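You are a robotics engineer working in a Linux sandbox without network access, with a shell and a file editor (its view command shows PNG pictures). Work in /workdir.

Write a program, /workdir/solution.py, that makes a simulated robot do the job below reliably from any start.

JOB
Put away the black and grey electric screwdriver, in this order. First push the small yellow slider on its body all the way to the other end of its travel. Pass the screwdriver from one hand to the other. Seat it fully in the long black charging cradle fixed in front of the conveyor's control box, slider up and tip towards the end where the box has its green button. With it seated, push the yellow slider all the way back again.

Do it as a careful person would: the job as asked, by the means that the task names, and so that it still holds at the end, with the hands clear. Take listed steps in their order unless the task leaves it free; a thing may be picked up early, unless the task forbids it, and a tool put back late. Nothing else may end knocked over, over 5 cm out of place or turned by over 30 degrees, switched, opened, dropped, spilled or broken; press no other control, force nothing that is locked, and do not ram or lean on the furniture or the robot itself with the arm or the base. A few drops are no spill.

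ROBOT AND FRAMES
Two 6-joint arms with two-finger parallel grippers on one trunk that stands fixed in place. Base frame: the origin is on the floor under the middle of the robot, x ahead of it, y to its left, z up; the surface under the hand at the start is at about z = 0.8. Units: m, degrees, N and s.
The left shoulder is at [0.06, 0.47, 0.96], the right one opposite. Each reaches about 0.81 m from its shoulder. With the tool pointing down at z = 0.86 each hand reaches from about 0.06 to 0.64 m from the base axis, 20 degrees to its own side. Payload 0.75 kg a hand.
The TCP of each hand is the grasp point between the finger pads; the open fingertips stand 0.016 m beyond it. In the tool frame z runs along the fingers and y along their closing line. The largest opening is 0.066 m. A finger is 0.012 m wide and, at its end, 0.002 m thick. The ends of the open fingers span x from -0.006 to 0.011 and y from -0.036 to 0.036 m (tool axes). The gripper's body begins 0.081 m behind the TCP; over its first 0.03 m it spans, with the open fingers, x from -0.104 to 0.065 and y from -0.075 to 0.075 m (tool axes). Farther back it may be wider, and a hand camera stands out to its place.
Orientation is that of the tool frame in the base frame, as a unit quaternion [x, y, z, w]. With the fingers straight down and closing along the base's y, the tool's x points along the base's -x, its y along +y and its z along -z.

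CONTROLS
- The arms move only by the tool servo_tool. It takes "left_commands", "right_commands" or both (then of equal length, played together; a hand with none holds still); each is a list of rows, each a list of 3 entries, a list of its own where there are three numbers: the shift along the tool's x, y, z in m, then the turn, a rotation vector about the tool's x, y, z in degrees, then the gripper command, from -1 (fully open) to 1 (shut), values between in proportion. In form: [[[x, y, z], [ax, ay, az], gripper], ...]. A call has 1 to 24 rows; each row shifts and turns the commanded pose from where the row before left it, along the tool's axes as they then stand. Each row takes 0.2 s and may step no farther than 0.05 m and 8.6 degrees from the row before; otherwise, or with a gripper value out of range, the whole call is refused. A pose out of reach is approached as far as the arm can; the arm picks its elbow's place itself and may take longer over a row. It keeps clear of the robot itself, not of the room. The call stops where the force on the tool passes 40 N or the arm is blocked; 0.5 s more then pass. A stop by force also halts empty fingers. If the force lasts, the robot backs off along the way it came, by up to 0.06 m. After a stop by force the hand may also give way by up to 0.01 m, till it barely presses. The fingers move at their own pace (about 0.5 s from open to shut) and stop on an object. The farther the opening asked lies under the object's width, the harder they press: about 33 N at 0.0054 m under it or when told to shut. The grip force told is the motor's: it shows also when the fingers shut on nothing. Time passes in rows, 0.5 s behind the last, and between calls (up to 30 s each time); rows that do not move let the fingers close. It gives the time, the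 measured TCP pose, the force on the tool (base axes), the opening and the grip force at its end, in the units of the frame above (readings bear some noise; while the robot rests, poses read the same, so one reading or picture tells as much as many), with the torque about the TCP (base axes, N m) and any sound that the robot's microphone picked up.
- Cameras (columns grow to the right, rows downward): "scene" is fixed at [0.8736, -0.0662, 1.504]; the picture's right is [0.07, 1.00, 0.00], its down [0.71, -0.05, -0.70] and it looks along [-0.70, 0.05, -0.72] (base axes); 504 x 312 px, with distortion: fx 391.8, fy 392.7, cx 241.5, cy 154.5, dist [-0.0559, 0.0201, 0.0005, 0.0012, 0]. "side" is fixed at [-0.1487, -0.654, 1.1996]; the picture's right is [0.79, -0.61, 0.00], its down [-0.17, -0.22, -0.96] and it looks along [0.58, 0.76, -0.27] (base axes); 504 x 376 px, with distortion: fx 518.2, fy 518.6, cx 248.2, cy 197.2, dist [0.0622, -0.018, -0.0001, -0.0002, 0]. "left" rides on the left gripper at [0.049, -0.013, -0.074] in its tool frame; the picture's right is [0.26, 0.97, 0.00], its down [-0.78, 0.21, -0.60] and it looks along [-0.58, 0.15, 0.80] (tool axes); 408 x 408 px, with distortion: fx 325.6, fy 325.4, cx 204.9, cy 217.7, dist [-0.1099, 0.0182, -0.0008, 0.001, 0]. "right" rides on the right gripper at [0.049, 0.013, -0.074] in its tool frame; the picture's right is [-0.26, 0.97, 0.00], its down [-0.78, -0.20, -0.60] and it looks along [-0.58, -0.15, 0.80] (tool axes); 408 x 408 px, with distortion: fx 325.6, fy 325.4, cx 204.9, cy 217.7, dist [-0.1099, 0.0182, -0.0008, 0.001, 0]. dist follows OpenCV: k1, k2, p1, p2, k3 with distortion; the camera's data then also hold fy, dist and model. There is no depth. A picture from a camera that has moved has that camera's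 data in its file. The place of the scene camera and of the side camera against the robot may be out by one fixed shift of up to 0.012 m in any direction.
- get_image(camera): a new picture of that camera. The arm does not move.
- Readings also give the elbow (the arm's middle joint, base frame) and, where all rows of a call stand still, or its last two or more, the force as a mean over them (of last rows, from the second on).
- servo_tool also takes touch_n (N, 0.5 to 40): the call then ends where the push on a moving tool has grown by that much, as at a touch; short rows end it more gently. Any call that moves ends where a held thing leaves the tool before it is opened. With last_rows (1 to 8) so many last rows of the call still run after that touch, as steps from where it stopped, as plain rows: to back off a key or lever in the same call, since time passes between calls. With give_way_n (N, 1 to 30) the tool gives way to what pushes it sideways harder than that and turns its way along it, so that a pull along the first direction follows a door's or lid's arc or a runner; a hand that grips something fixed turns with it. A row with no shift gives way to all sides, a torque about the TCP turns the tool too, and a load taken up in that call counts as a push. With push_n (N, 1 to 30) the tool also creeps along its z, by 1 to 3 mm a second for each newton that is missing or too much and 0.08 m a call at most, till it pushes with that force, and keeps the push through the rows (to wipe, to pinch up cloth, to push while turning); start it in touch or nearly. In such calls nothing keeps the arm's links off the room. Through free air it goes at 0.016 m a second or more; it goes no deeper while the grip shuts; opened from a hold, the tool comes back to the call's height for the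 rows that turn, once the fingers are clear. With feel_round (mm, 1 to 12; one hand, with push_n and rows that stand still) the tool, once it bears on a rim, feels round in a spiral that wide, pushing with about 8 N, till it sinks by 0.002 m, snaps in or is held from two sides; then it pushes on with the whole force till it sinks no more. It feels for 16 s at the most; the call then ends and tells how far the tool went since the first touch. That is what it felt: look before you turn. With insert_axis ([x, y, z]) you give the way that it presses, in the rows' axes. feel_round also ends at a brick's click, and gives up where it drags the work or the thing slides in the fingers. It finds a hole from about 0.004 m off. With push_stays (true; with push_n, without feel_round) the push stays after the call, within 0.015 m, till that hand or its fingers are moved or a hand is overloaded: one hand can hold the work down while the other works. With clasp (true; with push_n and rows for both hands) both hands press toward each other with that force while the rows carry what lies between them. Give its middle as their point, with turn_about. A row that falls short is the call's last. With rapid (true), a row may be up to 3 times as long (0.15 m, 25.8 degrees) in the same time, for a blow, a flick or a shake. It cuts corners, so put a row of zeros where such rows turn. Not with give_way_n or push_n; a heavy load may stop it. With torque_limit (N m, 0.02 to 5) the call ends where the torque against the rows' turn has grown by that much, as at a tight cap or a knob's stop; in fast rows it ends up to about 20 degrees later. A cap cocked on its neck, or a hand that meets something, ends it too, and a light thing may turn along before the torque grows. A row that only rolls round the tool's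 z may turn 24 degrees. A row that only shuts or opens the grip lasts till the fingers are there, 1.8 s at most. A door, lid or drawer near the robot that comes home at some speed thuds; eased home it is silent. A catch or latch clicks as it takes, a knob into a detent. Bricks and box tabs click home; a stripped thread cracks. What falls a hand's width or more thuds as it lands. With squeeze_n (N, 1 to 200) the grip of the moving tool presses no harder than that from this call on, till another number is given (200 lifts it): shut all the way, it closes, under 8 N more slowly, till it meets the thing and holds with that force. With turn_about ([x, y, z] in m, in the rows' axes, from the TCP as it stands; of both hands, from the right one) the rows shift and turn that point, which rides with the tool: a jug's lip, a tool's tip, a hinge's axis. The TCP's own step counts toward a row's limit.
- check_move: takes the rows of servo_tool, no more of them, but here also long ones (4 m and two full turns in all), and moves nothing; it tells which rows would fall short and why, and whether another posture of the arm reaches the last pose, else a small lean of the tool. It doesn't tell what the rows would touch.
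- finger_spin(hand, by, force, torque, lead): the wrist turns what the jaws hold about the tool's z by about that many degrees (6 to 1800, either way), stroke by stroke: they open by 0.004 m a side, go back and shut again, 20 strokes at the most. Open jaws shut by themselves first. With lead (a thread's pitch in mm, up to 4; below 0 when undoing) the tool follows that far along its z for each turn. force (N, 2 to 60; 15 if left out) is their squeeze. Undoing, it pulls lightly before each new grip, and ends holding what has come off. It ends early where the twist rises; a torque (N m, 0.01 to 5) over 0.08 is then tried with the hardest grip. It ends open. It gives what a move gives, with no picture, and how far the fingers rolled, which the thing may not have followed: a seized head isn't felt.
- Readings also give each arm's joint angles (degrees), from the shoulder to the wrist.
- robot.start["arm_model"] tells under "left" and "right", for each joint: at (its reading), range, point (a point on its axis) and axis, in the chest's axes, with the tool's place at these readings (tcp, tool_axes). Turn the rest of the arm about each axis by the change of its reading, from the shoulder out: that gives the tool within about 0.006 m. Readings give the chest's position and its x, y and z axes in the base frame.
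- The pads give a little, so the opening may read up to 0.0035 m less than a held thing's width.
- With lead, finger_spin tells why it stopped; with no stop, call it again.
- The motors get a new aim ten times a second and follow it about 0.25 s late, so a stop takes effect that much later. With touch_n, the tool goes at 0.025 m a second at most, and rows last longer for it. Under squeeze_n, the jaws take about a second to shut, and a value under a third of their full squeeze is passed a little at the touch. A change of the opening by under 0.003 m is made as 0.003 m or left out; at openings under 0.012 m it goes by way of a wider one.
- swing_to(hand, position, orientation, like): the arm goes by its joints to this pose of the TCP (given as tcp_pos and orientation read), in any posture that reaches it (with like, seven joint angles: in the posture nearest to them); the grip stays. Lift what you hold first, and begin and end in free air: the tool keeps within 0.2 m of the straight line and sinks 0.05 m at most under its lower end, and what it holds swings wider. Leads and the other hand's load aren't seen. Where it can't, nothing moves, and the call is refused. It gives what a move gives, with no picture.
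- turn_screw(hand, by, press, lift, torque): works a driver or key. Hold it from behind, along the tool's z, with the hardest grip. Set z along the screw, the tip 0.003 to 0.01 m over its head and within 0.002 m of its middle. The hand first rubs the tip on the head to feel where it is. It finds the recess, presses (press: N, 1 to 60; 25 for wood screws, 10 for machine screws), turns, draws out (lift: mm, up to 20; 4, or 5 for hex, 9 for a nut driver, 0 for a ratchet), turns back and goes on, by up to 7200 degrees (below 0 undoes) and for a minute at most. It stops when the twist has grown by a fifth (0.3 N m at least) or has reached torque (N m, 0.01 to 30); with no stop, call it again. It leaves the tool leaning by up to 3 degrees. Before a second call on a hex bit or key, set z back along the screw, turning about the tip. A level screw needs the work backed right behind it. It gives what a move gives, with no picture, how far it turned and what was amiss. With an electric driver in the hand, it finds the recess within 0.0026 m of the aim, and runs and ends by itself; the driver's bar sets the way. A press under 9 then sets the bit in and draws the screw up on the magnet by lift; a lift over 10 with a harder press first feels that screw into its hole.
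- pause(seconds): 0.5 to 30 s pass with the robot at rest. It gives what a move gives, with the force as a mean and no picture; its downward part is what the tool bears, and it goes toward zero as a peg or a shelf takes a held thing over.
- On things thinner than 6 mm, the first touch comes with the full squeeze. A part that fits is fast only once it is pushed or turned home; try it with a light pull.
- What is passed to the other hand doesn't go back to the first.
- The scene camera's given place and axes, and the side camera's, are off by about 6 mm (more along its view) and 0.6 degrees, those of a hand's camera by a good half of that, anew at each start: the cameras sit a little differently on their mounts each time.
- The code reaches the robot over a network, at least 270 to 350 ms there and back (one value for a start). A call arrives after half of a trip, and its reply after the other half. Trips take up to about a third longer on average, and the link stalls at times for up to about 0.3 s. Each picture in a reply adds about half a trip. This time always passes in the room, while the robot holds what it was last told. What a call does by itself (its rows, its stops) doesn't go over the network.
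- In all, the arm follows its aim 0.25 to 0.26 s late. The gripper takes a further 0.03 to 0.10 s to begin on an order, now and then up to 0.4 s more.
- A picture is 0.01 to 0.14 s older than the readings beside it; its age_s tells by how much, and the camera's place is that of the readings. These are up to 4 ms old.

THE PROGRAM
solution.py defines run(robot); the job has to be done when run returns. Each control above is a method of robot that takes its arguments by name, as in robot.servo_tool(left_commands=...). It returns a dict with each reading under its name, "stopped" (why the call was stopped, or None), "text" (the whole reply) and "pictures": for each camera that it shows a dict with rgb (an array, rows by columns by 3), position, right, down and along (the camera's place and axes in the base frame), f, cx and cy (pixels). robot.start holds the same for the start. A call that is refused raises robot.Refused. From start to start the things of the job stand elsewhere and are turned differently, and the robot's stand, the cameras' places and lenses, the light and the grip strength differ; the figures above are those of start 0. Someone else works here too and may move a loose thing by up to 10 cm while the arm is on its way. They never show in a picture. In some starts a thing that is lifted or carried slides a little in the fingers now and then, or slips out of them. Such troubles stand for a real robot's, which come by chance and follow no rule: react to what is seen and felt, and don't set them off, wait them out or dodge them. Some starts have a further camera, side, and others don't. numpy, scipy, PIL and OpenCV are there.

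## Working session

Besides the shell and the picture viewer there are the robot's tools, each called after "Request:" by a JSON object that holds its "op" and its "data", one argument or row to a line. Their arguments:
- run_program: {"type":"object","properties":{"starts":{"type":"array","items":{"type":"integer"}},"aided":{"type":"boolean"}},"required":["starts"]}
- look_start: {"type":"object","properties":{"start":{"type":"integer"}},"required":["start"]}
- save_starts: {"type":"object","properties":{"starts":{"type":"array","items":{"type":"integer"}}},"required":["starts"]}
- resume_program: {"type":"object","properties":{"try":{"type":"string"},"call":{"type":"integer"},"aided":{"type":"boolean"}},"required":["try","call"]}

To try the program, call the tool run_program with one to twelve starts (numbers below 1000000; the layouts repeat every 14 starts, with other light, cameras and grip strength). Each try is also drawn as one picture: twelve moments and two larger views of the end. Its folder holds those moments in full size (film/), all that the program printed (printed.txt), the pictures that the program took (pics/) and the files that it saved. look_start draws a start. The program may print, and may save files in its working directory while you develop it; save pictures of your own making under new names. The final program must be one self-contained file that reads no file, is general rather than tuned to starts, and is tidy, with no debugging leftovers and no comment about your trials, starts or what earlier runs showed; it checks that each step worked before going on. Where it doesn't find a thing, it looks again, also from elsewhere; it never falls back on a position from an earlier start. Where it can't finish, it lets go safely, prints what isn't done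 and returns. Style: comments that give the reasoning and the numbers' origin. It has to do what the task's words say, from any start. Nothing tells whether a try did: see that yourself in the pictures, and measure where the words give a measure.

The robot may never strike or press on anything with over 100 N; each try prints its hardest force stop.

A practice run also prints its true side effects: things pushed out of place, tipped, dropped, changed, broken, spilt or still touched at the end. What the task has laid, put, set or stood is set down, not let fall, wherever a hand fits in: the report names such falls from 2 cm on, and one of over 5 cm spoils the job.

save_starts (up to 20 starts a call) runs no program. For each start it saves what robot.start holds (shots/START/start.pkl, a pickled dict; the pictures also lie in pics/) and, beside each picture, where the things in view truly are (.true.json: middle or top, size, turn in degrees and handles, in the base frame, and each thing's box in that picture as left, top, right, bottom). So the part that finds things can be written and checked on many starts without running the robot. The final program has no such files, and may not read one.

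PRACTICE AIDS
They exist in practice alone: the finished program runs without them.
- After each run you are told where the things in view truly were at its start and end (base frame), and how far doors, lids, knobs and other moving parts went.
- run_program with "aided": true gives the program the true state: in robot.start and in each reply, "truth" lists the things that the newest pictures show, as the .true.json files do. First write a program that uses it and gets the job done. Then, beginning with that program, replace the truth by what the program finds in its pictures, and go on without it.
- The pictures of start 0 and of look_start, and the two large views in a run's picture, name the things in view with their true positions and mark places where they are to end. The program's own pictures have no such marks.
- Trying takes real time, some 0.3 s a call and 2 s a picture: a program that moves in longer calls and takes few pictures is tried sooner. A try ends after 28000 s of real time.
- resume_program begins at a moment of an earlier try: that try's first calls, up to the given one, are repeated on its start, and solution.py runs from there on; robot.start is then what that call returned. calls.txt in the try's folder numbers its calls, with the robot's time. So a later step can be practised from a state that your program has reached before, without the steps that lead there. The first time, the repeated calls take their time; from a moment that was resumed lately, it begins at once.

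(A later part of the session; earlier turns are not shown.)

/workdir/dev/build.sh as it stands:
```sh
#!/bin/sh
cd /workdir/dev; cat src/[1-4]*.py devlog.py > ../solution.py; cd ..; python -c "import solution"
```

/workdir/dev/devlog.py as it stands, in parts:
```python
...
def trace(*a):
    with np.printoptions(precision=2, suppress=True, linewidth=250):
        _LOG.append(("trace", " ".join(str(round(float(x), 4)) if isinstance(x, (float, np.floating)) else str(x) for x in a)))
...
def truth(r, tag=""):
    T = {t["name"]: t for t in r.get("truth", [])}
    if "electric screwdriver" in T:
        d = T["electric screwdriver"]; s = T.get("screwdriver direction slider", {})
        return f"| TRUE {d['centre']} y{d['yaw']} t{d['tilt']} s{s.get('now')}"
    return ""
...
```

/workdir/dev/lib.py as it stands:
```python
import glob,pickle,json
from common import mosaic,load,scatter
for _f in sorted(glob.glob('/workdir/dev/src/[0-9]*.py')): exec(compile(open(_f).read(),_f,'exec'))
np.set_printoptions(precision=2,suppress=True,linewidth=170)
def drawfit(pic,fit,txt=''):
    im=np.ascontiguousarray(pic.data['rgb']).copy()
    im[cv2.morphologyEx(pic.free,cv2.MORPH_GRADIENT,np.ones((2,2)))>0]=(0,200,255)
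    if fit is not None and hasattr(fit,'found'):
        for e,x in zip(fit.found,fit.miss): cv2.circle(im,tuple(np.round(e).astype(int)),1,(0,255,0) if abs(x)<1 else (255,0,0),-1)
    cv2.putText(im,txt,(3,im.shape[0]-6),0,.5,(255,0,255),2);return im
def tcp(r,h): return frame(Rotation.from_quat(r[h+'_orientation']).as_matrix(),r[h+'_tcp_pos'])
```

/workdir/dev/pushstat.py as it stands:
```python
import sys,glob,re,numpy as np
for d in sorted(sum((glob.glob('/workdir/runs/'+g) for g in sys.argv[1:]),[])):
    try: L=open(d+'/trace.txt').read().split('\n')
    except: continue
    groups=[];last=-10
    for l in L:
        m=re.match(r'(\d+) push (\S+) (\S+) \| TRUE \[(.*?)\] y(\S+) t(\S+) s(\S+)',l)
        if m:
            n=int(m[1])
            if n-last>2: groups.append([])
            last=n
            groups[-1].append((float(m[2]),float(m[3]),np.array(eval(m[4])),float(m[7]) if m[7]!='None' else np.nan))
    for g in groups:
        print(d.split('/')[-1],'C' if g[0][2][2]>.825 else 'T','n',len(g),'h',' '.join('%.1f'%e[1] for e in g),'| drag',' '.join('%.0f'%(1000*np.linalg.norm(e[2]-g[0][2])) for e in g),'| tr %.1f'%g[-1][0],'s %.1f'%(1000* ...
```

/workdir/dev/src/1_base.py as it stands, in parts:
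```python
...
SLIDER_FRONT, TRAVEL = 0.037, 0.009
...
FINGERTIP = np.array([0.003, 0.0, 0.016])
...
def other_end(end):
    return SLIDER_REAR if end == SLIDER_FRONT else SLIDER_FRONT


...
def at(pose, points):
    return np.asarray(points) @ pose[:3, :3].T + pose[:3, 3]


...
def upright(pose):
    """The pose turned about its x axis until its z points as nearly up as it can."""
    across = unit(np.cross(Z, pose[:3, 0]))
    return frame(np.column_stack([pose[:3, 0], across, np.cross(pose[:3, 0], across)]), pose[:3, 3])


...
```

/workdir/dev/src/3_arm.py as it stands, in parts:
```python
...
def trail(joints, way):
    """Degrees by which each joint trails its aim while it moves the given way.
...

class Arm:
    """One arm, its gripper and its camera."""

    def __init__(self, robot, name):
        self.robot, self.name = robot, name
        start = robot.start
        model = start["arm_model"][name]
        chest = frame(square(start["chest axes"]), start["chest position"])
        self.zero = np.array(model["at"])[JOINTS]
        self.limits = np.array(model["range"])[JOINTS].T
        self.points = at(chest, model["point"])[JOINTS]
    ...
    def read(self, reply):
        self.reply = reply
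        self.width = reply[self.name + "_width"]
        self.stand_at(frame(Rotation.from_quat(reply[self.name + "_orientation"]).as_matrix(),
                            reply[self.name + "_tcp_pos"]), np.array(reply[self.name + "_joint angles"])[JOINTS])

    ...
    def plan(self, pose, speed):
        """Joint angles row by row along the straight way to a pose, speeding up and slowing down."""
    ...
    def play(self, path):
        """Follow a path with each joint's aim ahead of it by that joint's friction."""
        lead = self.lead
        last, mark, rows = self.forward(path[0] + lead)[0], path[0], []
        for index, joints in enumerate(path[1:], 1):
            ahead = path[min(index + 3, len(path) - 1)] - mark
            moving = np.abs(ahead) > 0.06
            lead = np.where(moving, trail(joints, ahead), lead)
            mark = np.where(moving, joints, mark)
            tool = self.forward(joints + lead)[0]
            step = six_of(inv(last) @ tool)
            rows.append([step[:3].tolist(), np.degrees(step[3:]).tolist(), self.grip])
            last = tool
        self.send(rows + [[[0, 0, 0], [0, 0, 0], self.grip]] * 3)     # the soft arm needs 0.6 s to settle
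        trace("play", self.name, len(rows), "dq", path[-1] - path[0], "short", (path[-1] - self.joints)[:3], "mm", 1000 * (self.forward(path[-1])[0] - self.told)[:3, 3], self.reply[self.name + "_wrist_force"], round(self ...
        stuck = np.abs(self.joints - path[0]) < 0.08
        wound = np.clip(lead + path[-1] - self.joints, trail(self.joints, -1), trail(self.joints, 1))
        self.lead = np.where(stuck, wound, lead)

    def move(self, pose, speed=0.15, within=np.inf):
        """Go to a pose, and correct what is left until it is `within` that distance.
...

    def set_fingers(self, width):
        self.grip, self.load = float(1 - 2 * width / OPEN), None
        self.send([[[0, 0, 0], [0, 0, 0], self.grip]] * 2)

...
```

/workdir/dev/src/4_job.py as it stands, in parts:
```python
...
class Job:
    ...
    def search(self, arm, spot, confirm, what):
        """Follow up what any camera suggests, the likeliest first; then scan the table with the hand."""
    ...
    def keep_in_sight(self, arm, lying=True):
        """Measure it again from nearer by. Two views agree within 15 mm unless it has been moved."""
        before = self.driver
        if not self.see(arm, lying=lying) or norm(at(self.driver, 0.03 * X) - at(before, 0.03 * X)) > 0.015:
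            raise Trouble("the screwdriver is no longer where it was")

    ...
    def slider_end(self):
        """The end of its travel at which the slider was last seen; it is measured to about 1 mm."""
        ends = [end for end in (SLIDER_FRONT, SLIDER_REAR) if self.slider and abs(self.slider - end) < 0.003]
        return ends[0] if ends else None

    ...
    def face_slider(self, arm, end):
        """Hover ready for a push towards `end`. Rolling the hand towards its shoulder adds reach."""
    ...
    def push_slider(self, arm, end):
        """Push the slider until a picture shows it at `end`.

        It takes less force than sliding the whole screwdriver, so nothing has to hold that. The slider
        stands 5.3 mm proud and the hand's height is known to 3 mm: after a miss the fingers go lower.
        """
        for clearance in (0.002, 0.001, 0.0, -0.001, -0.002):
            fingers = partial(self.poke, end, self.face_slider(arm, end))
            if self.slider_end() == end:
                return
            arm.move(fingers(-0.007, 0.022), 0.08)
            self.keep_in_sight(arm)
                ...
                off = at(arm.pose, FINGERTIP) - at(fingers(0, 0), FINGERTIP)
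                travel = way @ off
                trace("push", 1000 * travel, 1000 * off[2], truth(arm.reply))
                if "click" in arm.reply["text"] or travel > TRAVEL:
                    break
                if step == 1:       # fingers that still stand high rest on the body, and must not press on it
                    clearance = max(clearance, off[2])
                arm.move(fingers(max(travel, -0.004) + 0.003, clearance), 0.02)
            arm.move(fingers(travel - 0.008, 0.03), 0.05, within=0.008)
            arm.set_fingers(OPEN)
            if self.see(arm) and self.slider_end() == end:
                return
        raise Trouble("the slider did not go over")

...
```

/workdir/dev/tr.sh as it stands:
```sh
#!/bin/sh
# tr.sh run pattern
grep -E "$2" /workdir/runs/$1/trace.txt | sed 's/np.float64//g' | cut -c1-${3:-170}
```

Request:
{"op": "run_program", "data": {
  "starts": [24,16,11,19],
  "aided": true
}}

```text
start 24: the program ran to its end; ended at 230 s after 120 calls; force stops 0; side effects: none; picture: runs/013_start24/film.png
truly, at the start (base frame, m): screwdriver direction slider middle [0.334, -0.016, 0.841], slid to 0.0 (shut 0.0, open 0.009); electric screwdriver middle [0.339, -0.053, 0.819], turned -82.0 degrees; charging cradle top [0.517, -0.1, 0.812], turned -90.0 degrees; screwdriver bit middle [0.321, 0.07, 0.819], turned to -0.0 degrees (shut 0.0, open 360.0); screwdriver chuck middle [0.325, 0.045, 0.819], slid to -0.0 (shut 0.0, open 0.003); belt direction switch middle [0.588, -0.197, 0.87], turned to 45.0 degrees (shut -45.0, open 45.0); red stop button middle [0.588, -0.145, 0.866], slid to -0.0 (shut 0.0, open 0.004); belt speed dial middle [0.588, -0.252, 0.87], turned to 0.0 degrees (shut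 -135.0, open 135.0); green start button middle [0.588, -0.098, 0.866], slid to -0.0 (shut 0.0, open 0.004); emergency stop button middle [0.615, -0.313, 0.884], slid to 0.0 (shut 0.0, open 0.006); main switch middle [0.642, -0.24, 0.87], turned to 90.0 degrees (shut 0.0, open 90.0); pan head screw middle [0.504, 0.031, 0.807], turned 137.0 degrees; pan head screw middle [0.515, 0.029, 0.807], turned 19.0 degrees; pan head screw middle [0.533, 0.021, 0.807], turned 168.0 degrees; steel screw dish middle [0.518, 0.035, 0.809], turned -90.0 degrees; pan head screw middle [0.508, 0.043, 0.807], turned -62.0 degrees
truly, at the end (base frame, m): screwdriver direction slider middle [0.518, -0.061, 0.853], slid to 0.0 (shut 0.0, open 0.009); electric screwdriver middle [0.518, -0.098, 0.831], turned -90.0 degrees; charging cradle top [0.517, -0.1, 0.812], turned -90.0 degrees; belt speed dial middle [0.588, -0.252, 0.87], turned to 0.0 degrees (shut -135.0, open 135.0); emergency stop button middle [0.615, -0.313, 0.884], slid to 0.0 (shut 0.0, open 0.006); contact block slider middle [0.536, -0.56, 0.845], slid to 0.045 (shut 0.0, open 0.045); lid middle [0.628, -0.46, 0.943], turned -90.0 degrees; belt direction switch middle [0.588, -0.197, 0.87], turned to 45.0 degrees (shut -45.0, open 45.0); detergent bottle middle [0.628, -0.46, 0.874], turned -90.0 degrees; red stop button middle [0.588, -0.145, 0.866], slid to -0.0 (shut 0.0, open 0.004); main switch middle [0.642, -0.24, 0.87], turned to 90.0 degrees (shut 0.0, open 90.0); black test lead middle [0.539, -0.644, 0.866]; green start button middle [0.588, -0.098, 0.866], slid to -0.0 (shut 0.0, open 0.004); pan head screw middle [0.516, 0.055, 0.807], turned 9.0 degrees; pan head screw middle [0.508, 0.043, 0.807],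 turned -62.0 degrees; pan head screw middle [0.532, 0.053, 0.807], turned 61.0 degrees
truly, parts that move: screwdriver direction slider slides from 0 (shut) to 9 (open) mm: 0 at the start, 0 to 9 on the way, 0 at the end; screwdriver bit turns from 0 (shut) to 360 (open) degrees: -0 at the start, -0 to -0 on the way, 0 at the end; screwdriver chuck slides from 0 (shut) to 3 (open) mm: -0 at the start, -0 to -0 on the way, -0 at the end; belt direction switch turns from -45 (shut) to 45 (open) degrees: 45 at the start, 45 to 45 on the way, 45 at the end; red stop button slides from 0 (shut) to 4 (open) mm: -0 at the start, -0 to -0 on the way, -0 at the end; belt speed dial turns from -135 (shut) to 135 (open) degrees: 0 at the start, 0 to 0 on the way, 0 at the end; green start button slides from 0 (shut) to 4 (open) mm: -0 at the start, -0 to -0 on the way, -0 at the end; emergency stop button slides from 0 (shut) to 6 (open) mm: 0 at the start, 0 to 0 on the way, 0 at the end
Done.

start 16: the program ran to its end; ended at 453 s after 257 calls; force stops 5, the hardest at 42 N; side effects: none; picture: runs/013_start16/film.png
truly, at the start (base frame, m): screwdriver direction slider middle [0.351, 0.341, 0.841], slid to 0.0 (shut 0.0, open 0.009); electric screwdriver middle [0.362, 0.305, 0.819], turned -73.0 degrees; charging cradle top [0.517, -0.1, 0.812], turned -90.0 degrees; screwdriver chuck middle [0.334, 0.4, 0.819], slid to -0.0 (shut 0.0, open 0.003); screwdriver bit middle [0.327, 0.425, 0.819], turned to -0.0 degrees (shut 0.0, open 360.0); green start button middle [0.588, -0.098, 0.866], slid to -0.0 (shut 0.0, open 0.004); red stop button middle [0.588, -0.145, 0.866], slid to -0.0 (shut 0.0, open 0.004); pan head screw middle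 [0.591, 0.18, 0.807], turned 137.0 degrees; pan head screw middle [0.595, 0.192, 0.807], turned -62.0 degrees; belt direction switch middle [0.588, -0.197, 0.87], turned to 45.0 degrees (shut -45.0, open 45.0); steel screw dish middle [0.605, 0.184, 0.809], turned -90.0 degrees; pan head screw middle [0.605, 0.191, 0.807], turned 155.0 degrees; pan head screw middle [0.615, 0.18, 0.807], turned 142.0 degrees; pan head screw middle [0.603, 0.204, 0.807], turned 9.0 degrees; pan head screw middle [0.616, 0.192, 0.807], turned -68.0 degrees; belt speed dial middle [0.588, -0.252, 0.87], turned to 0.0 degrees (shut -135.0, open 135.0)
truly, at the end (base frame, m): screwdriver direction slider middle [0.518, -0.062, 0.853], slid to 0.0 (shut 0.0, open 0.009); electric screwdriver middle [0.518, -0.099, 0.831], turned -90.0 degrees; charging cradle top [0.517, -0.1, 0.812], turned -90.0 degrees; belt speed dial middle [0.588, -0.252, 0.87], turned to 0.0 degrees (shut -135.0, open 135.0); emergency stop button middle [0.615, -0.313, 0.884], slid to 0.0 (shut 0.0, open 0.006); contact block slider middle [0.536, -0.56, 0.845], slid to 0.045 (shut 0.0, open 0.045); lid middle [0.628, -0.46, 0.943], turned -90.0 degrees; belt direction switch middle [0.588, -0.197, 0.87], turned to 45.0 degrees (shut -45.0, open 45.0); detergent bottle middle [0.628, -0.46, 0.874], turned -90.0 degrees; red stop button middle [0.588, -0.145, 0.866], slid to -0.0 (shut 0.0, open 0.004); main switch middle [0.642, -0.24, 0.87], turned to 90.0 degrees (shut 0.0, open 90.0); pan head screw middle [0.595, 0.192, 0.807], turned -62.0 degrees; pan head screw middle [0.603, 0.204, 0.807], turned 9.0 degrees; black test lead middle [0.539, -0.644, 0.866]; pan head screw middle [0.605, 0.191, 0.807],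 turned 155.0 degrees; steel screw dish middle [0.605, 0.184, 0.809], turned -90.0 degrees
truly, parts that move: screwdriver direction slider slides from 0 (shut) to 9 (open) mm: 0 at the start, 0 to 9 on the way, 0 at the end; screwdriver chuck slides from 0 (shut) to 3 (open) mm: -0 at the start, -0 to -0 on the way, -0 at the end; screwdriver bit turns from 0 (shut) to 360 (open) degrees: -0 at the start, -0 to -0 on the way, 0 at the end; green start button slides from 0 (shut) to 4 (open) mm: -0 at the start, -0 to -0 on the way, -0 at the end; red stop button slides from 0 (shut) to 4 (open) mm: -0 at the start, -0 to -0 on the way, -0 at the end; belt direction switch turns from -45 (shut) to 45 (open) degrees: 45 at the start, 45 to 45 on the way, 45 at the end; belt speed dial turns from -135 (shut) to 135 (open) degrees: 0 at the start, 0 to 0 on the way, 0 at the end; scan button slides from 0 (shut) to 2 (open) mm: -0 at the start, -0 to -0 on the way, -0 at the end
Starting over from where things are: stopped in row 3 (left hand): the force on the tool passed its limit at 40 N (the readings are from after the stop); the commanded pose is now the measured one
Starting over from where things are: stopped in row 3 (left hand): the force on the tool passed its limit at 40 N (the readings are from after the stop); the commanded pose is now the measured one
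Starting over from where things are: stopped in row 3 (left hand): the force on the tool passed its limit at 40 N (the readings are from after the stop); the commanded pose is now the measured one
Starting over from where things are: stopped in row 3 (left hand): the force on the tool passed its limit at 42 N (the readings are from after the stop); the commanded pose is now the measured one
Starting over from where things are: stopped in row 3 (left hand): the force on the tool passed its limit at 41 N (the readings are from after the stop); the commanded pose is now the measured one
Starting over from where things are: stopped in row 7 (left hand): the held thing left the tool; the commanded pose is now the measured one
Done.

start 11: the program ran to its end; ended at 232 s after 119 calls; force stops 0; side effects: none; picture: runs/013_start11/film.png
truly, at the start (base frame, m): screwdriver direction slider middle [0.339, 0.331, 0.841], slid to 0.0 (shut 0.0, open 0.009); electric screwdriver middle [0.376, 0.331, 0.819], turned 0.0 degrees; charging cradle top [0.567, -0.1, 0.812], turned -90.0 degrees; green start button middle [0.638, -0.098, 0.866], slid to -0.0 (shut 0.0, open 0.004); red stop button middle [0.638, -0.145, 0.866], slid to -0.0 (shut 0.0, open 0.004); yellow code scanner middle [0.585, 0.66, 0.813], turned -90.0 degrees; pan head screw middle [0.644, 0.212, 0.807], turned -62.0 degrees; pan head screw middle [0.653, 0.225, 0.807], turned 9.0 degrees; pan head screw middle [0.641, 0.2, 0.807], turned 137.0 degrees; pan head screw middle [0.655, 0.211, 0.807], turned 155.0 degrees; steel screw dish middle [0.655, 0.204, 0.809], turned -90.0 degrees; pan head screw middle [0.652, 0.198, 0.807], turned 19.0 degrees; belt direction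 switch middle [0.638, -0.197, 0.87], turned to 45.0 degrees (shut -45.0, open 45.0); pan head screw middle [0.665, 0.2, 0.807], turned 142.0 degrees; pan head screw middle [0.67, 0.19, 0.807], turned 168.0 degrees
truly, at the end (base frame, m): screwdriver direction slider middle [0.568, -0.064, 0.853], slid to 0.0001 (shut 0.0, open 0.009); electric screwdriver middle [0.568, -0.101, 0.831], turned -90.0 degrees; charging cradle top [0.567, -0.1, 0.812], turned -90.0 degrees; belt speed dial middle [0.638, -0.252, 0.87], turned to 0.0 degrees (shut -135.0, open 135.0); contact block slider middle [0.586, -0.56, 0.845], slid to 0.045 (shut 0.0, open 0.045); emergency stop button middle [0.665, -0.313, 0.884], slid to 0.0 (shut 0.0, open 0.006); lid middle [0.678, -0.46, 0.943], turned -90.0 degrees; belt direction switch middle [0.638, -0.197, 0.87], turned to 45.0 degrees (shut -45.0, open 45.0); detergent bottle middle [0.678, -0.46, 0.874], turned -90.0 degrees; red stop button middle [0.638, -0.145, 0.866], slid to -0.0 (shut 0.0, open 0.004); pan head screw middle [0.644, 0.212, 0.807], turned -62.0 degrees; pan head screw middle [0.641, 0.2, 0.807], turned 137.0 degrees; black test lead middle [0.589, -0.644, 0.866]; pan head screw middle [0.653, 0.225, 0.807], turned 9.0 degrees; main switch middle [0.692, -0.24, 0.87], turned to 90.0 degrees (shut 0.0, open 90.0); pan head screw middle [0.655, 0.211, 0.807], turned 155.0 degrees
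truly, parts that move: screwdriver direction slider slides from 0 (shut) to 9 (open) mm: 0 at the start, 0 to 9 on the way, 0.1 at the end; green start button slides from 0 (shut) to 4 (open) mm: -0 at the start, -0 to -0 on the way, -0 at the end; red stop button slides from 0 (shut) to 4 (open) mm: -0 at the start, -0 to -0 on the way, -0 at the end; belt direction switch turns from -45 (shut) to 45 (open) degrees: 45 at the start, 45 to 45 on the way, 45 at the end; screwdriver chuck slides from 0 (shut) to 3 (open) mm: -0 at the start, -0 to -0 on the way, -0 at the end; belt speed dial turns from -135 (shut) to 135 (open) degrees: 0 at the start, 0 to 0 on the way, 0 at the end; main switch turns from 0 (shut) to 90 (open) degrees: 90 at the start, 90 to 90 on the way, 90 at the end; contact block slider slides from 0 (shut) to 45 (open) mm: 45 at the start, 45 to 45 on the way, 45 at the end
Done.

start 19: the program ran to its end; ended at 226 s after 117 calls; force stops 0; side effects: none; picture: runs/013_start19/film.png
truly, at the start (base frame, m): screwdriver direction slider middle [0.306, -0.078, 0.841], slid to 0.0 (shut 0.0, open 0.009); electric screwdriver middle [0.317, -0.114, 0.819], turned -72.0 degrees; charging cradle top [0.567, -0.15, 0.812], turned -90.0 degrees; screwdriver bit middle [0.279, 0.005, 0.819], turned to -0.0 degrees (shut 0.0, open 360.0); screwdriver chuck middle [0.287, -0.019, 0.819], slid to -0.0 (shut 0.0, open 0.003); pan head screw middle [0.528, -0.019, 0.807], turned 137.0 degrees; pan head screw middle [0.531, -0.007, 0.807], turned -62.0 degrees; pan head screw middle [0.54, 0.006, 0.807], turned 9.0 degrees; pan head screw middle [0.542, -0.008, 0.807], turned 155.0 degrees; pan head screw middle [0.539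, -0.021, 0.807], turned 19.0 degrees; steel screw dish middle [0.542, -0.015, 0.809], turned -90.0 degrees; pan head screw middle [0.553, -0.007, 0.807], turned -68.0 degrees; pan head screw middle [0.556, 0.003, 0.807], turned 61.0 degrees; pan head screw middle [0.552, -0.019, 0.807], turned 142.0 degrees; pan head screw middle [0.557, -0.029, 0.807], turned 168.0 degrees; pan head screw middle [0.563, -0.02, 0.807], turned 111.0 degrees
truly, at the end (base frame, m): screwdriver direction slider middle [0.568, -0.113, 0.853], slid to 0.0 (shut 0.0, open 0.009); electric screwdriver middle [0.568, -0.15, 0.831], turned -90.0 degrees; charging cradle top [0.567, -0.15, 0.812], turned -90.0 degrees; belt speed dial middle [0.638, -0.302, 0.87], turned to 0.0 degrees (shut -135.0, open 135.0); belt direction switch middle [0.638, -0.247, 0.87], turned to 45.0 degrees (shut -45.0, open 45.0); emergency stop button middle [0.665, -0.363, 0.884], slid to 0.0 (shut 0.0, open 0.006); red stop button middle [0.638, -0.195, 0.866], slid to -0.0 (shut 0.0, open 0.004); contact block slider middle [0.586, -0.61, 0.845], slid to 0.045 (shut 0.0, open 0.045); main switch middle [0.692, -0.29, 0.87], turned to 90.0 degrees (shut 0.0, open 90.0); green start button middle [0.638, -0.148, 0.866], slid to -0.0 (shut 0.0, open 0.004); yellow code scanner middle [0.585, 0.61, 0.813], turned -90.0 degrees; detergent bottle middle [0.678, -0.51, 0.874], turned -90.0 degrees; scan button middle [0.585, 0.622, 0.826], slid to -0.0 (shut 0.0, open 0.002); screwdriver chuck middle [0.569, -0.051, 0.831], slid to -0.0 (shut 0.0, open 0.003)
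truly, parts that move: screwdriver direction slider slides from 0 (shut) to 9 (open) mm: 0 at the start, 0 to 9 on the way, 0 at the end; screwdriver bit turns from 0 (shut) to 360 (open) degrees: -0 at the start, -0 to -0 on the way, 0 at the end; screwdriver chuck slides from 0 (shut) to 3 (open) mm: -0 at the start, -0 to -0 on the way, -0 at the end; belt speed dial turns from -135 (shut) to 135 (open) degrees: 0 at the start, 0 to 0 on the way, 0 at the end; emergency stop button slides from 0 (shut) to 6 (open) mm: 0 at the start, 0 to 0 on the way, 0 at the end; belt direction switch turns from -45 (shut) to 45 (open) degrees: 45 at the start, 45 to 45 on the way, 45 at the end; red stop button slides from 0 (shut) to 4 (open) mm: -0 at the start, -0 to -0 on the way, -0 at the end; main switch turns from 0 (shut) to 90 (open) degrees: 90 at the start, 90 to 90 on the way, 90 at the end
Done.
```

```bash
cd /workdir/dev; for s in 24 16 11 19; do ./tr.sh 013_start$s PROBE; done; python pushstat.py '013_*'
```

```text
38 PROBE left [7.64 6.84 4.84 4.65 4.57 4.59 4.49 4.41 4.42] (20, (-0.0), (-90.0))
103 PROBE right [12.64 10.24  8.03  6.62  3.81  2.52  2.36  2.17  2.18] (30, (-0.0), (-90.0))
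156 PROBE left [8.78 5.68 4.08 2.18 1.68 1.49 1.49 1.2  1.21] (20, (-0.0), (-90.0))
240 PROBE right [10.59  8.49  7.39  5.49  4.2   2.8   2.73  2.47  2.48] (30, (-0.0), (-90.0))
38 PROBE left [9.45 7.55 5.75 3.44 1.45 1.17 1.08 1.07 0.99] (20, (0.0), (90.0))
104 PROBE right [11.37 10.47  9.27  4.54  3.04  0.74  0.67  0.77  0.61] (30, (-8.0), (-90.0))
38 PROBE left [8.29 8.1  8.32 7.04 7.35 7.47 7.79 7.99 8.53] (20, (-0.0), (-90.0))
101 PROBE right [9.61 7.11 5.62 3.92 2.46 2.47 2.4  2.32 2.23] (30, (-0.0), (-90.0))
013_start11 T n 6 h 2.1 1.9 1.8 2.0 2.0 1.8 | drag 0 0 0 0 0 0 | tr 9.7 s 9.0
013_start11 C n 5 h 0.5 3.0 3.0 1.2 3.0 | drag 0 0 0 0 0 | tr 7.5 s 0.1
013_start16 T n 5 h 1.5 2.0 2.1 1.7 2.7 | drag 0 0 0 0 0 | tr 7.8 s 8.9
013_start16 C n 6 h 3.0 2.9 2.7 2.8 2.7 3.0 | drag 0 0 1 1 1 2 | tr 8.0 s 0.1
013_start19 T n 5 h 4.6 4.7 4.7 4.7 4.6 | drag 0 0 0 0 1 | tr 8.7 s 9.0
013_start19 C n 6 h 2.6 2.8 3.2 2.7 3.1 3.0 | drag 0 0 0 0 0 1 | tr 10.4 s -0.0
013_start24 T n 6 h 4.7 4.8 4.7 4.5 4.8 4.7 | drag 0 0 0 0 1 2 | tr 9.0 s 4.4
013_start24 C n 6 h 2.9 2.4 2.4 2.6 2.5 2.4 | drag 0 1 1 1 1 2 | tr 8.3 s 0.1
```

```bash
cd /workdir/dev; cat calls.py; python calls.py 013_start24 28 40; python calls.py 013_start16 30 42;  python calls.py 013_start19 28 39
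```

```text
from lib import *
import sys
st,log=pickle.load(open(f'../runs/{sys.argv[1]}/log.pkl','rb'));log=[e for e in log if e[0]!='trace']
for i,e in enumerate(log,1):
    if int(sys.argv[2])<=i<=int(sys.argv[3]) and e[0]=='servo_tool':
        h=list(e[1])[0].split('_')[0];q=e[2];print(i,h,len(e[1][h+'_commands']),q['time'],q[h+'_tcp_pos'],q[h+'_wrist_force'],q[h+'_width'],q[h+'_joint angles'])
28 left 2 50.2 [0.3376, 0.0073, 0.873] [1.4, -2.6, 5.8] 0.0 [55.0, 31.4, 0.0, 83.2, 14.6, 49.0, 55.6]
29 left 6 52.3 [0.3403, 0.0097, 0.8576] [2.5, -2.2, 5.2] 0.0 [54.5, 31.6, 0.0, 86.6, 16.5, 43.5, 51.8]
30 left 3 53.7 [0.3407, 0.0097, 0.8568] [-0.4, -1.5, 5.9] 0.0 [54.5, 31.7, 0.0, 86.7, 16.5, 43.3, 51.7]
31 left 3 55.1 [0.3405, 0.0094, 0.8548] [0.3, -0.4, 4.3] 0.0 [54.5, 31.9, 0.0, 86.7, 16.6, 43.0, 51.6]
32 left 3 56.6 [0.3407, 0.0091, 0.8546] [-1.2, 1.6, 7.5] 0.0 [54.5, 31.9, 0.0, 86.8, 16.7, 42.9, 51.5]
33 left 3 58.0 [0.3408, 0.0089, 0.8545] [2.1, -0.4, 11.2] 0.0 [54.5, 31.9, 0.0, 86.8, 16.9, 42.7, 51.3]
34 left 3 59.5 [0.3413, 0.0083, 0.8545] [-0.2, 1.4, 11.8] 0.0 [54.5, 31.9, 0.0, 86.9, 17.0, 42.4, 51.2]
35 left 3 60.9 [0.3415, 0.0081, 0.8544] [0.5, 1.3, 14.3] 0.0 [54.5, 31.9, 0.0, 86.9, 17.1, 42.3, 51.1]
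36 left 3 62.4 [0.3417, 0.0078, 0.8543] [-1.7, 3.0, 16.3] 0.0 [54.5, 31.9, 0.0, 87.0, 17.2, 42.1, 51.0]
37 left 3 63.8 [0.3419, 0.0075, 0.8543] [-3.0, 6.6, 15.9] 0.0 [54.4, 31.9, 0.0, 87.0, 17.3, 41.9, 50.9]
38 left 3 65.3 [0.3425, 0.0068, 0.8542] [-2.3, 6.4, 20.5] 0.0 [54.4, 32.0, 0.0, 87.1, 17.5, 41.5, 50.7]
39 left 3 66.7 [0.3414, 0.0084, 0.8547] [-2.7, 1.8, 1.3] 0.0 [54.4, 32.0, 0.0, 86.8, 17.1, 42.6, 51.4]
40 left 6 68.8 [0.3386, 0.0091, 0.8746] [1.5, -0.9, -9.3] 0.0 [54.7, 30.3, 0.0, 85.2, 15.7, 46.7, 52.9]
30 left 2 50.6 [0.3497, 0.3601, 0.8696] [-1.8, 1.2, 3.6] 0.0 [9.0, -0.3, 0.0, 132.8, 27.4, 43.5, 5.8]
31 left 8 53.2 [0.3507, 0.3606, 0.8573] [1.1, -1.5, 7.2] 0.0 [7.4, 1.6, 0.0, 134.5, 33.1, 40.7, -2.3]
32 left 3 54.7 [0.3506, 0.361, 0.855] [2.5, -0.7, 6.8] 0.0 [7.4, 2.0, 0.0, 134.7, 33.5, 40.2, -2.7]
33 left 3 56.1 [0.3508, 0.3608, 0.8529] [2.8, -0.1, 7.1] 0.0 [7.4, 2.3, 0.0, 134.8, 33.8, 39.9, -3.1]
34 left 3 57.6 [0.3509, 0.3608, 0.8527] [0.5, 1.8, 11.8] 0.0 [7.3, 2.3, 0.0, 134.8, 33.9, 39.8, -3.4]
35 left 3 59.1 [0.3513, 0.3609, 0.8525] [-1.2, 4.5, 22.7] 0.0 [7.2, 2.3, 0.0, 135.0, 34.6, 39.5, -4.0]
36 left 3 60.6 [0.3518, 0.3606, 0.8525] [-2.5, 4.6, 24.7] 0.0 [7.1, 2.3, 0.0, 135.0, 34.8, 39.3, -4.2]
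37 left 3 62.1 [0.3523, 0.3604, 0.8524] [-5.8, 6.7, 29.1] 0.0 [7.1, 2.3, 0.0, 135.1, 35.0, 39.1, -4.5]
38 left 3 63.7 [0.3526, 0.3604, 0.8524] [-5.9, 8.8, 33.6] 0.0 [7.1, 2.3, 0.0, 135.2, 35.5, 38.9, -5.1]
39 left 3 65.2 [0.3536, 0.3595, 0.8539] [-1.6, -0.6, 1.9] 0.0 [7.2, 2.1, 0.0, 135.2, 35.6, 38.8, -5.4]
40 left 7 67.5 [0.3521, 0.3605, 0.9071] [-0.1, -1.2, -10.7] 0.0 [7.0, -5.7, 0.0, 131.1, 28.9, 49.4, 3.6]
41 left 2 69.7 [0.3525, 0.3603, 0.9074] [3.2, 0.0, 1.7] 0.066 [7.0, -5.7, 0.0, 131.1, 29.0, 49.3, 3.4]
28 left 2 50.2 [0.3055, -0.0619, 0.8711] [-4.0, 9.1, 1.8] 0.0 [65.3, 39.9, 0.0, 67.8, -0.2, 54.2, 78.7]
29 left 8 52.7 [0.3046, -0.0596, 0.8532] [9.4, -20.3, -3.3] 0.0 [64.9, 38.7, 0.0, 74.5, 1.3, 45.3, 75.3]
30 left 3 54.1 [0.3047, -0.0596, 0.853] [8.6, -18.5, -2.9] 0.0 [64.9, 38.6, 0.0, 74.6, 1.3, 45.0, 75.3]
31 left 3 55.6 [0.305, -0.06, 0.8532] [7.1, -17.0, -2.0] 0.0 [64.9, 38.6, 0.0, 74.7, 1.3, 44.7, 75.3]
32 left 3 57.0 [0.3046, -0.0594, 0.8519] [7.6, -17.9, -1.8] 0.0 [64.8, 38.5, 0.0, 75.2, 1.5, 44.1, 74.9]
33 left 3 58.6 [0.3049, -0.0596, 0.8522] [4.8, -12.6, -1.3] 0.0 [64.8, 38.5, 0.0, 75.3, 1.5, 44.0, 74.9]
34 left 3 60.1 [0.3055, -0.0599, 0.8523] [3.3, -9.3, -1.1] 0.0 [64.8, 38.5, 0.0, 75.3, 1.5, 43.8, 74.9]
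35 left 3 61.5 [0.3058, -0.0607, 0.8526] [3.3, -6.4, 0.7] 0.0 [64.8, 38.4, 0.0, 75.3, 1.5, 43.6, 74.9]
36 left 3 62.9 [0.3062, -0.0609, 0.8528] [0.3, -3.2, 0.5] 0.0 [64.8, 38.4, 0.0, 75.3, 1.5, 43.4, 74.8]
37 left 3 64.5 [0.3069, -0.0618, 0.8533] [1.1, -6.3, 1.3] 0.0 [64.7, 38.4, 0.0, 75.4, 1.6, 43.0, 74.8]
38 left 3 65.9 [0.3072, -0.0622, 0.8534] [0.9, -4.3, 3.0] 0.0 [64.7, 38.4, 0.0, 75.4, 1.6, 42.8, 74.7]
39 left 3 67.4 [0.3049, -0.0572, 0.8513] [-0.6, 1.7, -7.0] 0.0 [64.7, 38.5, 0.0, 75.4, 1.6, 44.5, 74.8]
```

```bash
cd /workdir/dev; cat > seatstat.py <<'EOF'
import sys,glob,re,numpy as np
for d in sorted(sum((glob.glob('/workdir/runs/'+g) for g in sys.argv[1:]),[])):
    try: L=open(d+'/trace.txt').read().split('\n')
    except: continue
    o=[]
    for l in L:
        t=re.search(r'TRUE \[(.*?)\] y(\S+) t(\S+)',l)
        tr=''
        if t:
            y=1000*eval(t[1])[1]; tr='T%+.0f t%s'%(y-50*round(y/50),t[3])
        m=re.match(r'\d+ lowered \((\S+) (\S+) (\S+)',l)
        if m: o.append('low %s %s %s %s'%(m[1],m[2],m[3],tr))
        m=re.match(r'\d+ seat\? \[(.*?)\]',l)
        if m: o.append('seen %s %s'%(' '.join('%.1f'%float(x) for x in m[1].split()),tr))
    print(d.split('/')[-1],' | '.join(o))
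EOF
python seatstat.py '012_*' '013_*' '011_*'
```

```text
011_start14 low 1.0 -0.7 -0.2 T-1 t3 | seen -0.1 -2.1 -3.7 T-1 t0 | seen 1.9 -1.9 -3.6 T+1 t0
011_start15 low 0.6 -0.9 -0.5 T-1 t0 | seen 0.4 -1.6 -3.9 T+0 t0 | seen 0.4 -2.0 -3.5 T+0 t0
011_start16 low 2.0 -0.0 0.1 T+1 t2 | seen 2.6 -1.5 -5.3 T+1 t1 | seen 11.3 -1.4 -5.1 T+10 t0 | low 1.2 -0.2 0.1 T+0 t1 | seen 2.0 -1.0 -5.6 T+0 t0 | seen 95.0 144.3 -15.2 T-8 t0 | low 2.6 0.1 1.3 T+1 t1 | seen 2.9 -1.6 -5.2 T+1 t0 | seen 94.0 140.8 -14.8 T-10 t0 | low 1.9 0.3 0.1 T+0 t1 | seen 2.2 -1.1 -5.3 T+0 t0
011_start17 low 1.2 -0.5 -0.3 T-1 t1 | seen 0.0 -1.6 -3.6 T-1 t0 | seen 4.4 -1.6 -3.7 T+4 t0
011_start18 low 1.3 -0.0 2.9 T+0 t4 | seen 1.5 -0.8 -4.2 T+0 t2 | seen 4.1 -0.6 -4.6 T+2 t0
011_start19 low 0.7 -0.1 -0.3 T+0 t1 | seen 0.3 1.5 -4.0 T+0 t0 | seen 1.3 1.6 -4.7 T+0 t0
011_start20 low 0.6 -0.7 -0.4 T+0 t0 | seen 0.8 -3.2 -5.6 T+0 t0 | seen 1.8 -3.3 -4.3 T+1 t0
011_start5 low 1.0 0.4 -1.0 T-2 t1 | seen -0.4 -0.4 -4.6 T-2 t0 | seen 4.0 -0.2 -4.7 T+3 t0
012_start16 low 3.4 0.6 -0.8 T+2 t2 | seen 3.7 -1.0 -5.2 T+2 t2 | seen 7.0 -0.8 -5.7 T+6 t0
012_start20 low 0.5 -0.5 1.1 T+1 t2 | seen 1.2 -3.6 -5.2 T+1 t0 | seen 2.7 -3.7 -4.3 T+2 t0
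012_start21 low 1.6 0.4 -1.6 T+0 t0 | seen 1.4 2.2 -3.9 T+0 t0 | seen 2.6 2.1 -3.7 T+2 t0
012_start22 low 1.2 -1.4 -0.1 T-1 t0 | seen 0.2 -2.0 -3.0 T-1 t0 | seen 0.2 -2.2 -3.0 T-1 t0
012_start23 low -0.1 0.1 -0.7 T-3 t2 | seen -2.0 0.9 -3.2 T-3 t0 | seen -1.9 0.9 -3.0 T-3 t0
012_start24 low 0.7 -1.3 -0.2 T-1 t1 | seen 0.5 -1.8 -4.3 T-1 t0 | seen 1.0 -1.8 -4.3 T+0 t0
013_start11 low 1.3 -0.1 0.2 T-1 t2 | seen -0.8 -1.7 -4.3 T-1 t0 | seen -0.1 -1.9 -4.1 T-1 t0
013_start16 low 0.2 0.8 -0.1 T-1 t2 | seen 0.3 -1.2 -5.2 T-1 t0 | seen 1.8 -1.3 -5.9 T+1 t0
013_start19 low 0.1 -2.2 -1.3 T-1 t0 | seen -0.4 -0.7 -5.2 T-1 t0 | seen 0.7 -0.7 -5.1 T+0 t0
013_start24 low 1.4 -0.7 -0.4 T+0 t1 | seen 1.1 -1.3 -4.5 T+0 t1 | seen 3.6 -1.4 -4.8 T+2 t0
```

```bash
cd /workdir/dev; python - <<'EOF'
p='src/3_arm.py'; s=open(p).read()
s=s.replace('''        """Follow a path with each joint's aim ahead of it by that joint's friction."""''','''        """Follow a path with each joint's aim ahead of it by that joint's friction; give the last aim."""''')
s=s.replace('''            lead = np.where(moving, trail(joints, ahead), lead)
''','''            lead = np.where(moving, trail(joints, ahead), within_friction(joints, lead))
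''')
s=s.replace('''        stuck = np.abs(self.joints - path[0]) < 0.08
        wound = np.clip(lead + path[-1] - self.joints, trail(self.joints, -1), trail(self.joints, 1))
        self.lead = np.where(stuck, wound, lead)
''','''        aim = path[-1] + lead
        stuck = np.abs(self.joints - path[0]) < 0.08
        self.lead = np.where(stuck, within_friction(self.joints, aim - self.joints), lead)
        return aim
''')
s=s.replace('''

class Arm:''','''

def within_friction(joints, lead):
    """As much of an aim's lead as friction alone can hold back."""
    return np.clip(lead, trail(joints, -1), trail(joints, 1))


class Arm:''')
s=s.replace('''    def set_fingers(self''','''    def touch(self, pose):
        """Go towards a pose just beyond a surface. The next move takes back the aim that is left pressing on it."""
        self.lead = self.play(self.plan(pose, 0.03)) - self.joints

    def set_fingers(self''')
open(p,'w').write(s)
p='src/4_job.py'; s=open(p).read()
a=s.index('        It takes less force than sliding'); b=s.index('            arm.move(fingers(travel - 0.008')
s=s[:a]+'''        It takes less force than sliding the whole screwdriver, so nothing has to hold that, as long as the
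        fingers do not rub on the body. The slider stands only 5.3 mm proud, and pictures give the height to
        about 4 mm. So the fingers first feel for the body and then keep just above it, lower after each miss.
        """
        for attempt in range(5):
            fingers = partial(self.poke, end, self.face_slider(arm, end))
            if self.slider_end() == end:
                return

            def progress():
                way = np.sign(end - other_end(end)) * upright(self.driver)[:3, 0]
                return np.array([way, Z]) @ (at(arm.pose, FINGERTIP) - at(fingers(0, 0), FINGERTIP))

            arm.move(fingers(-0.007, 0.022), 0.08)
            self.keep_in_sight(arm)
            arm.set_fingers(0)
            arm.move(fingers(-0.007, 0.009), 0.04)
            arm.touch(fingers(-0.007, -0.001 * attempt))
            travel, height = progress()
            height += 0.0016 - 0.0004 * attempt
            # The soft arm yields, so go on from where it has really got to, 3 mm at a time, until the
            # slider clicks over or the fingers are 4 mm past the end of its travel.
            for _ in range(12):
                trace("push", *1000 * progress(), truth(arm.reply))
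                arm.move(fingers(max(travel, -0.004) + 0.003, height), 0.02)
                travel = progress()[0]
                if "click" in arm.reply["text"] or travel > TRAVEL + 0.004:
                    break
            trace("push", *1000 * progress(), truth(arm.reply))
'''+s[b:]
open(p,'w').write(s)
EOF
./build.sh
```

```text
(no output)
```

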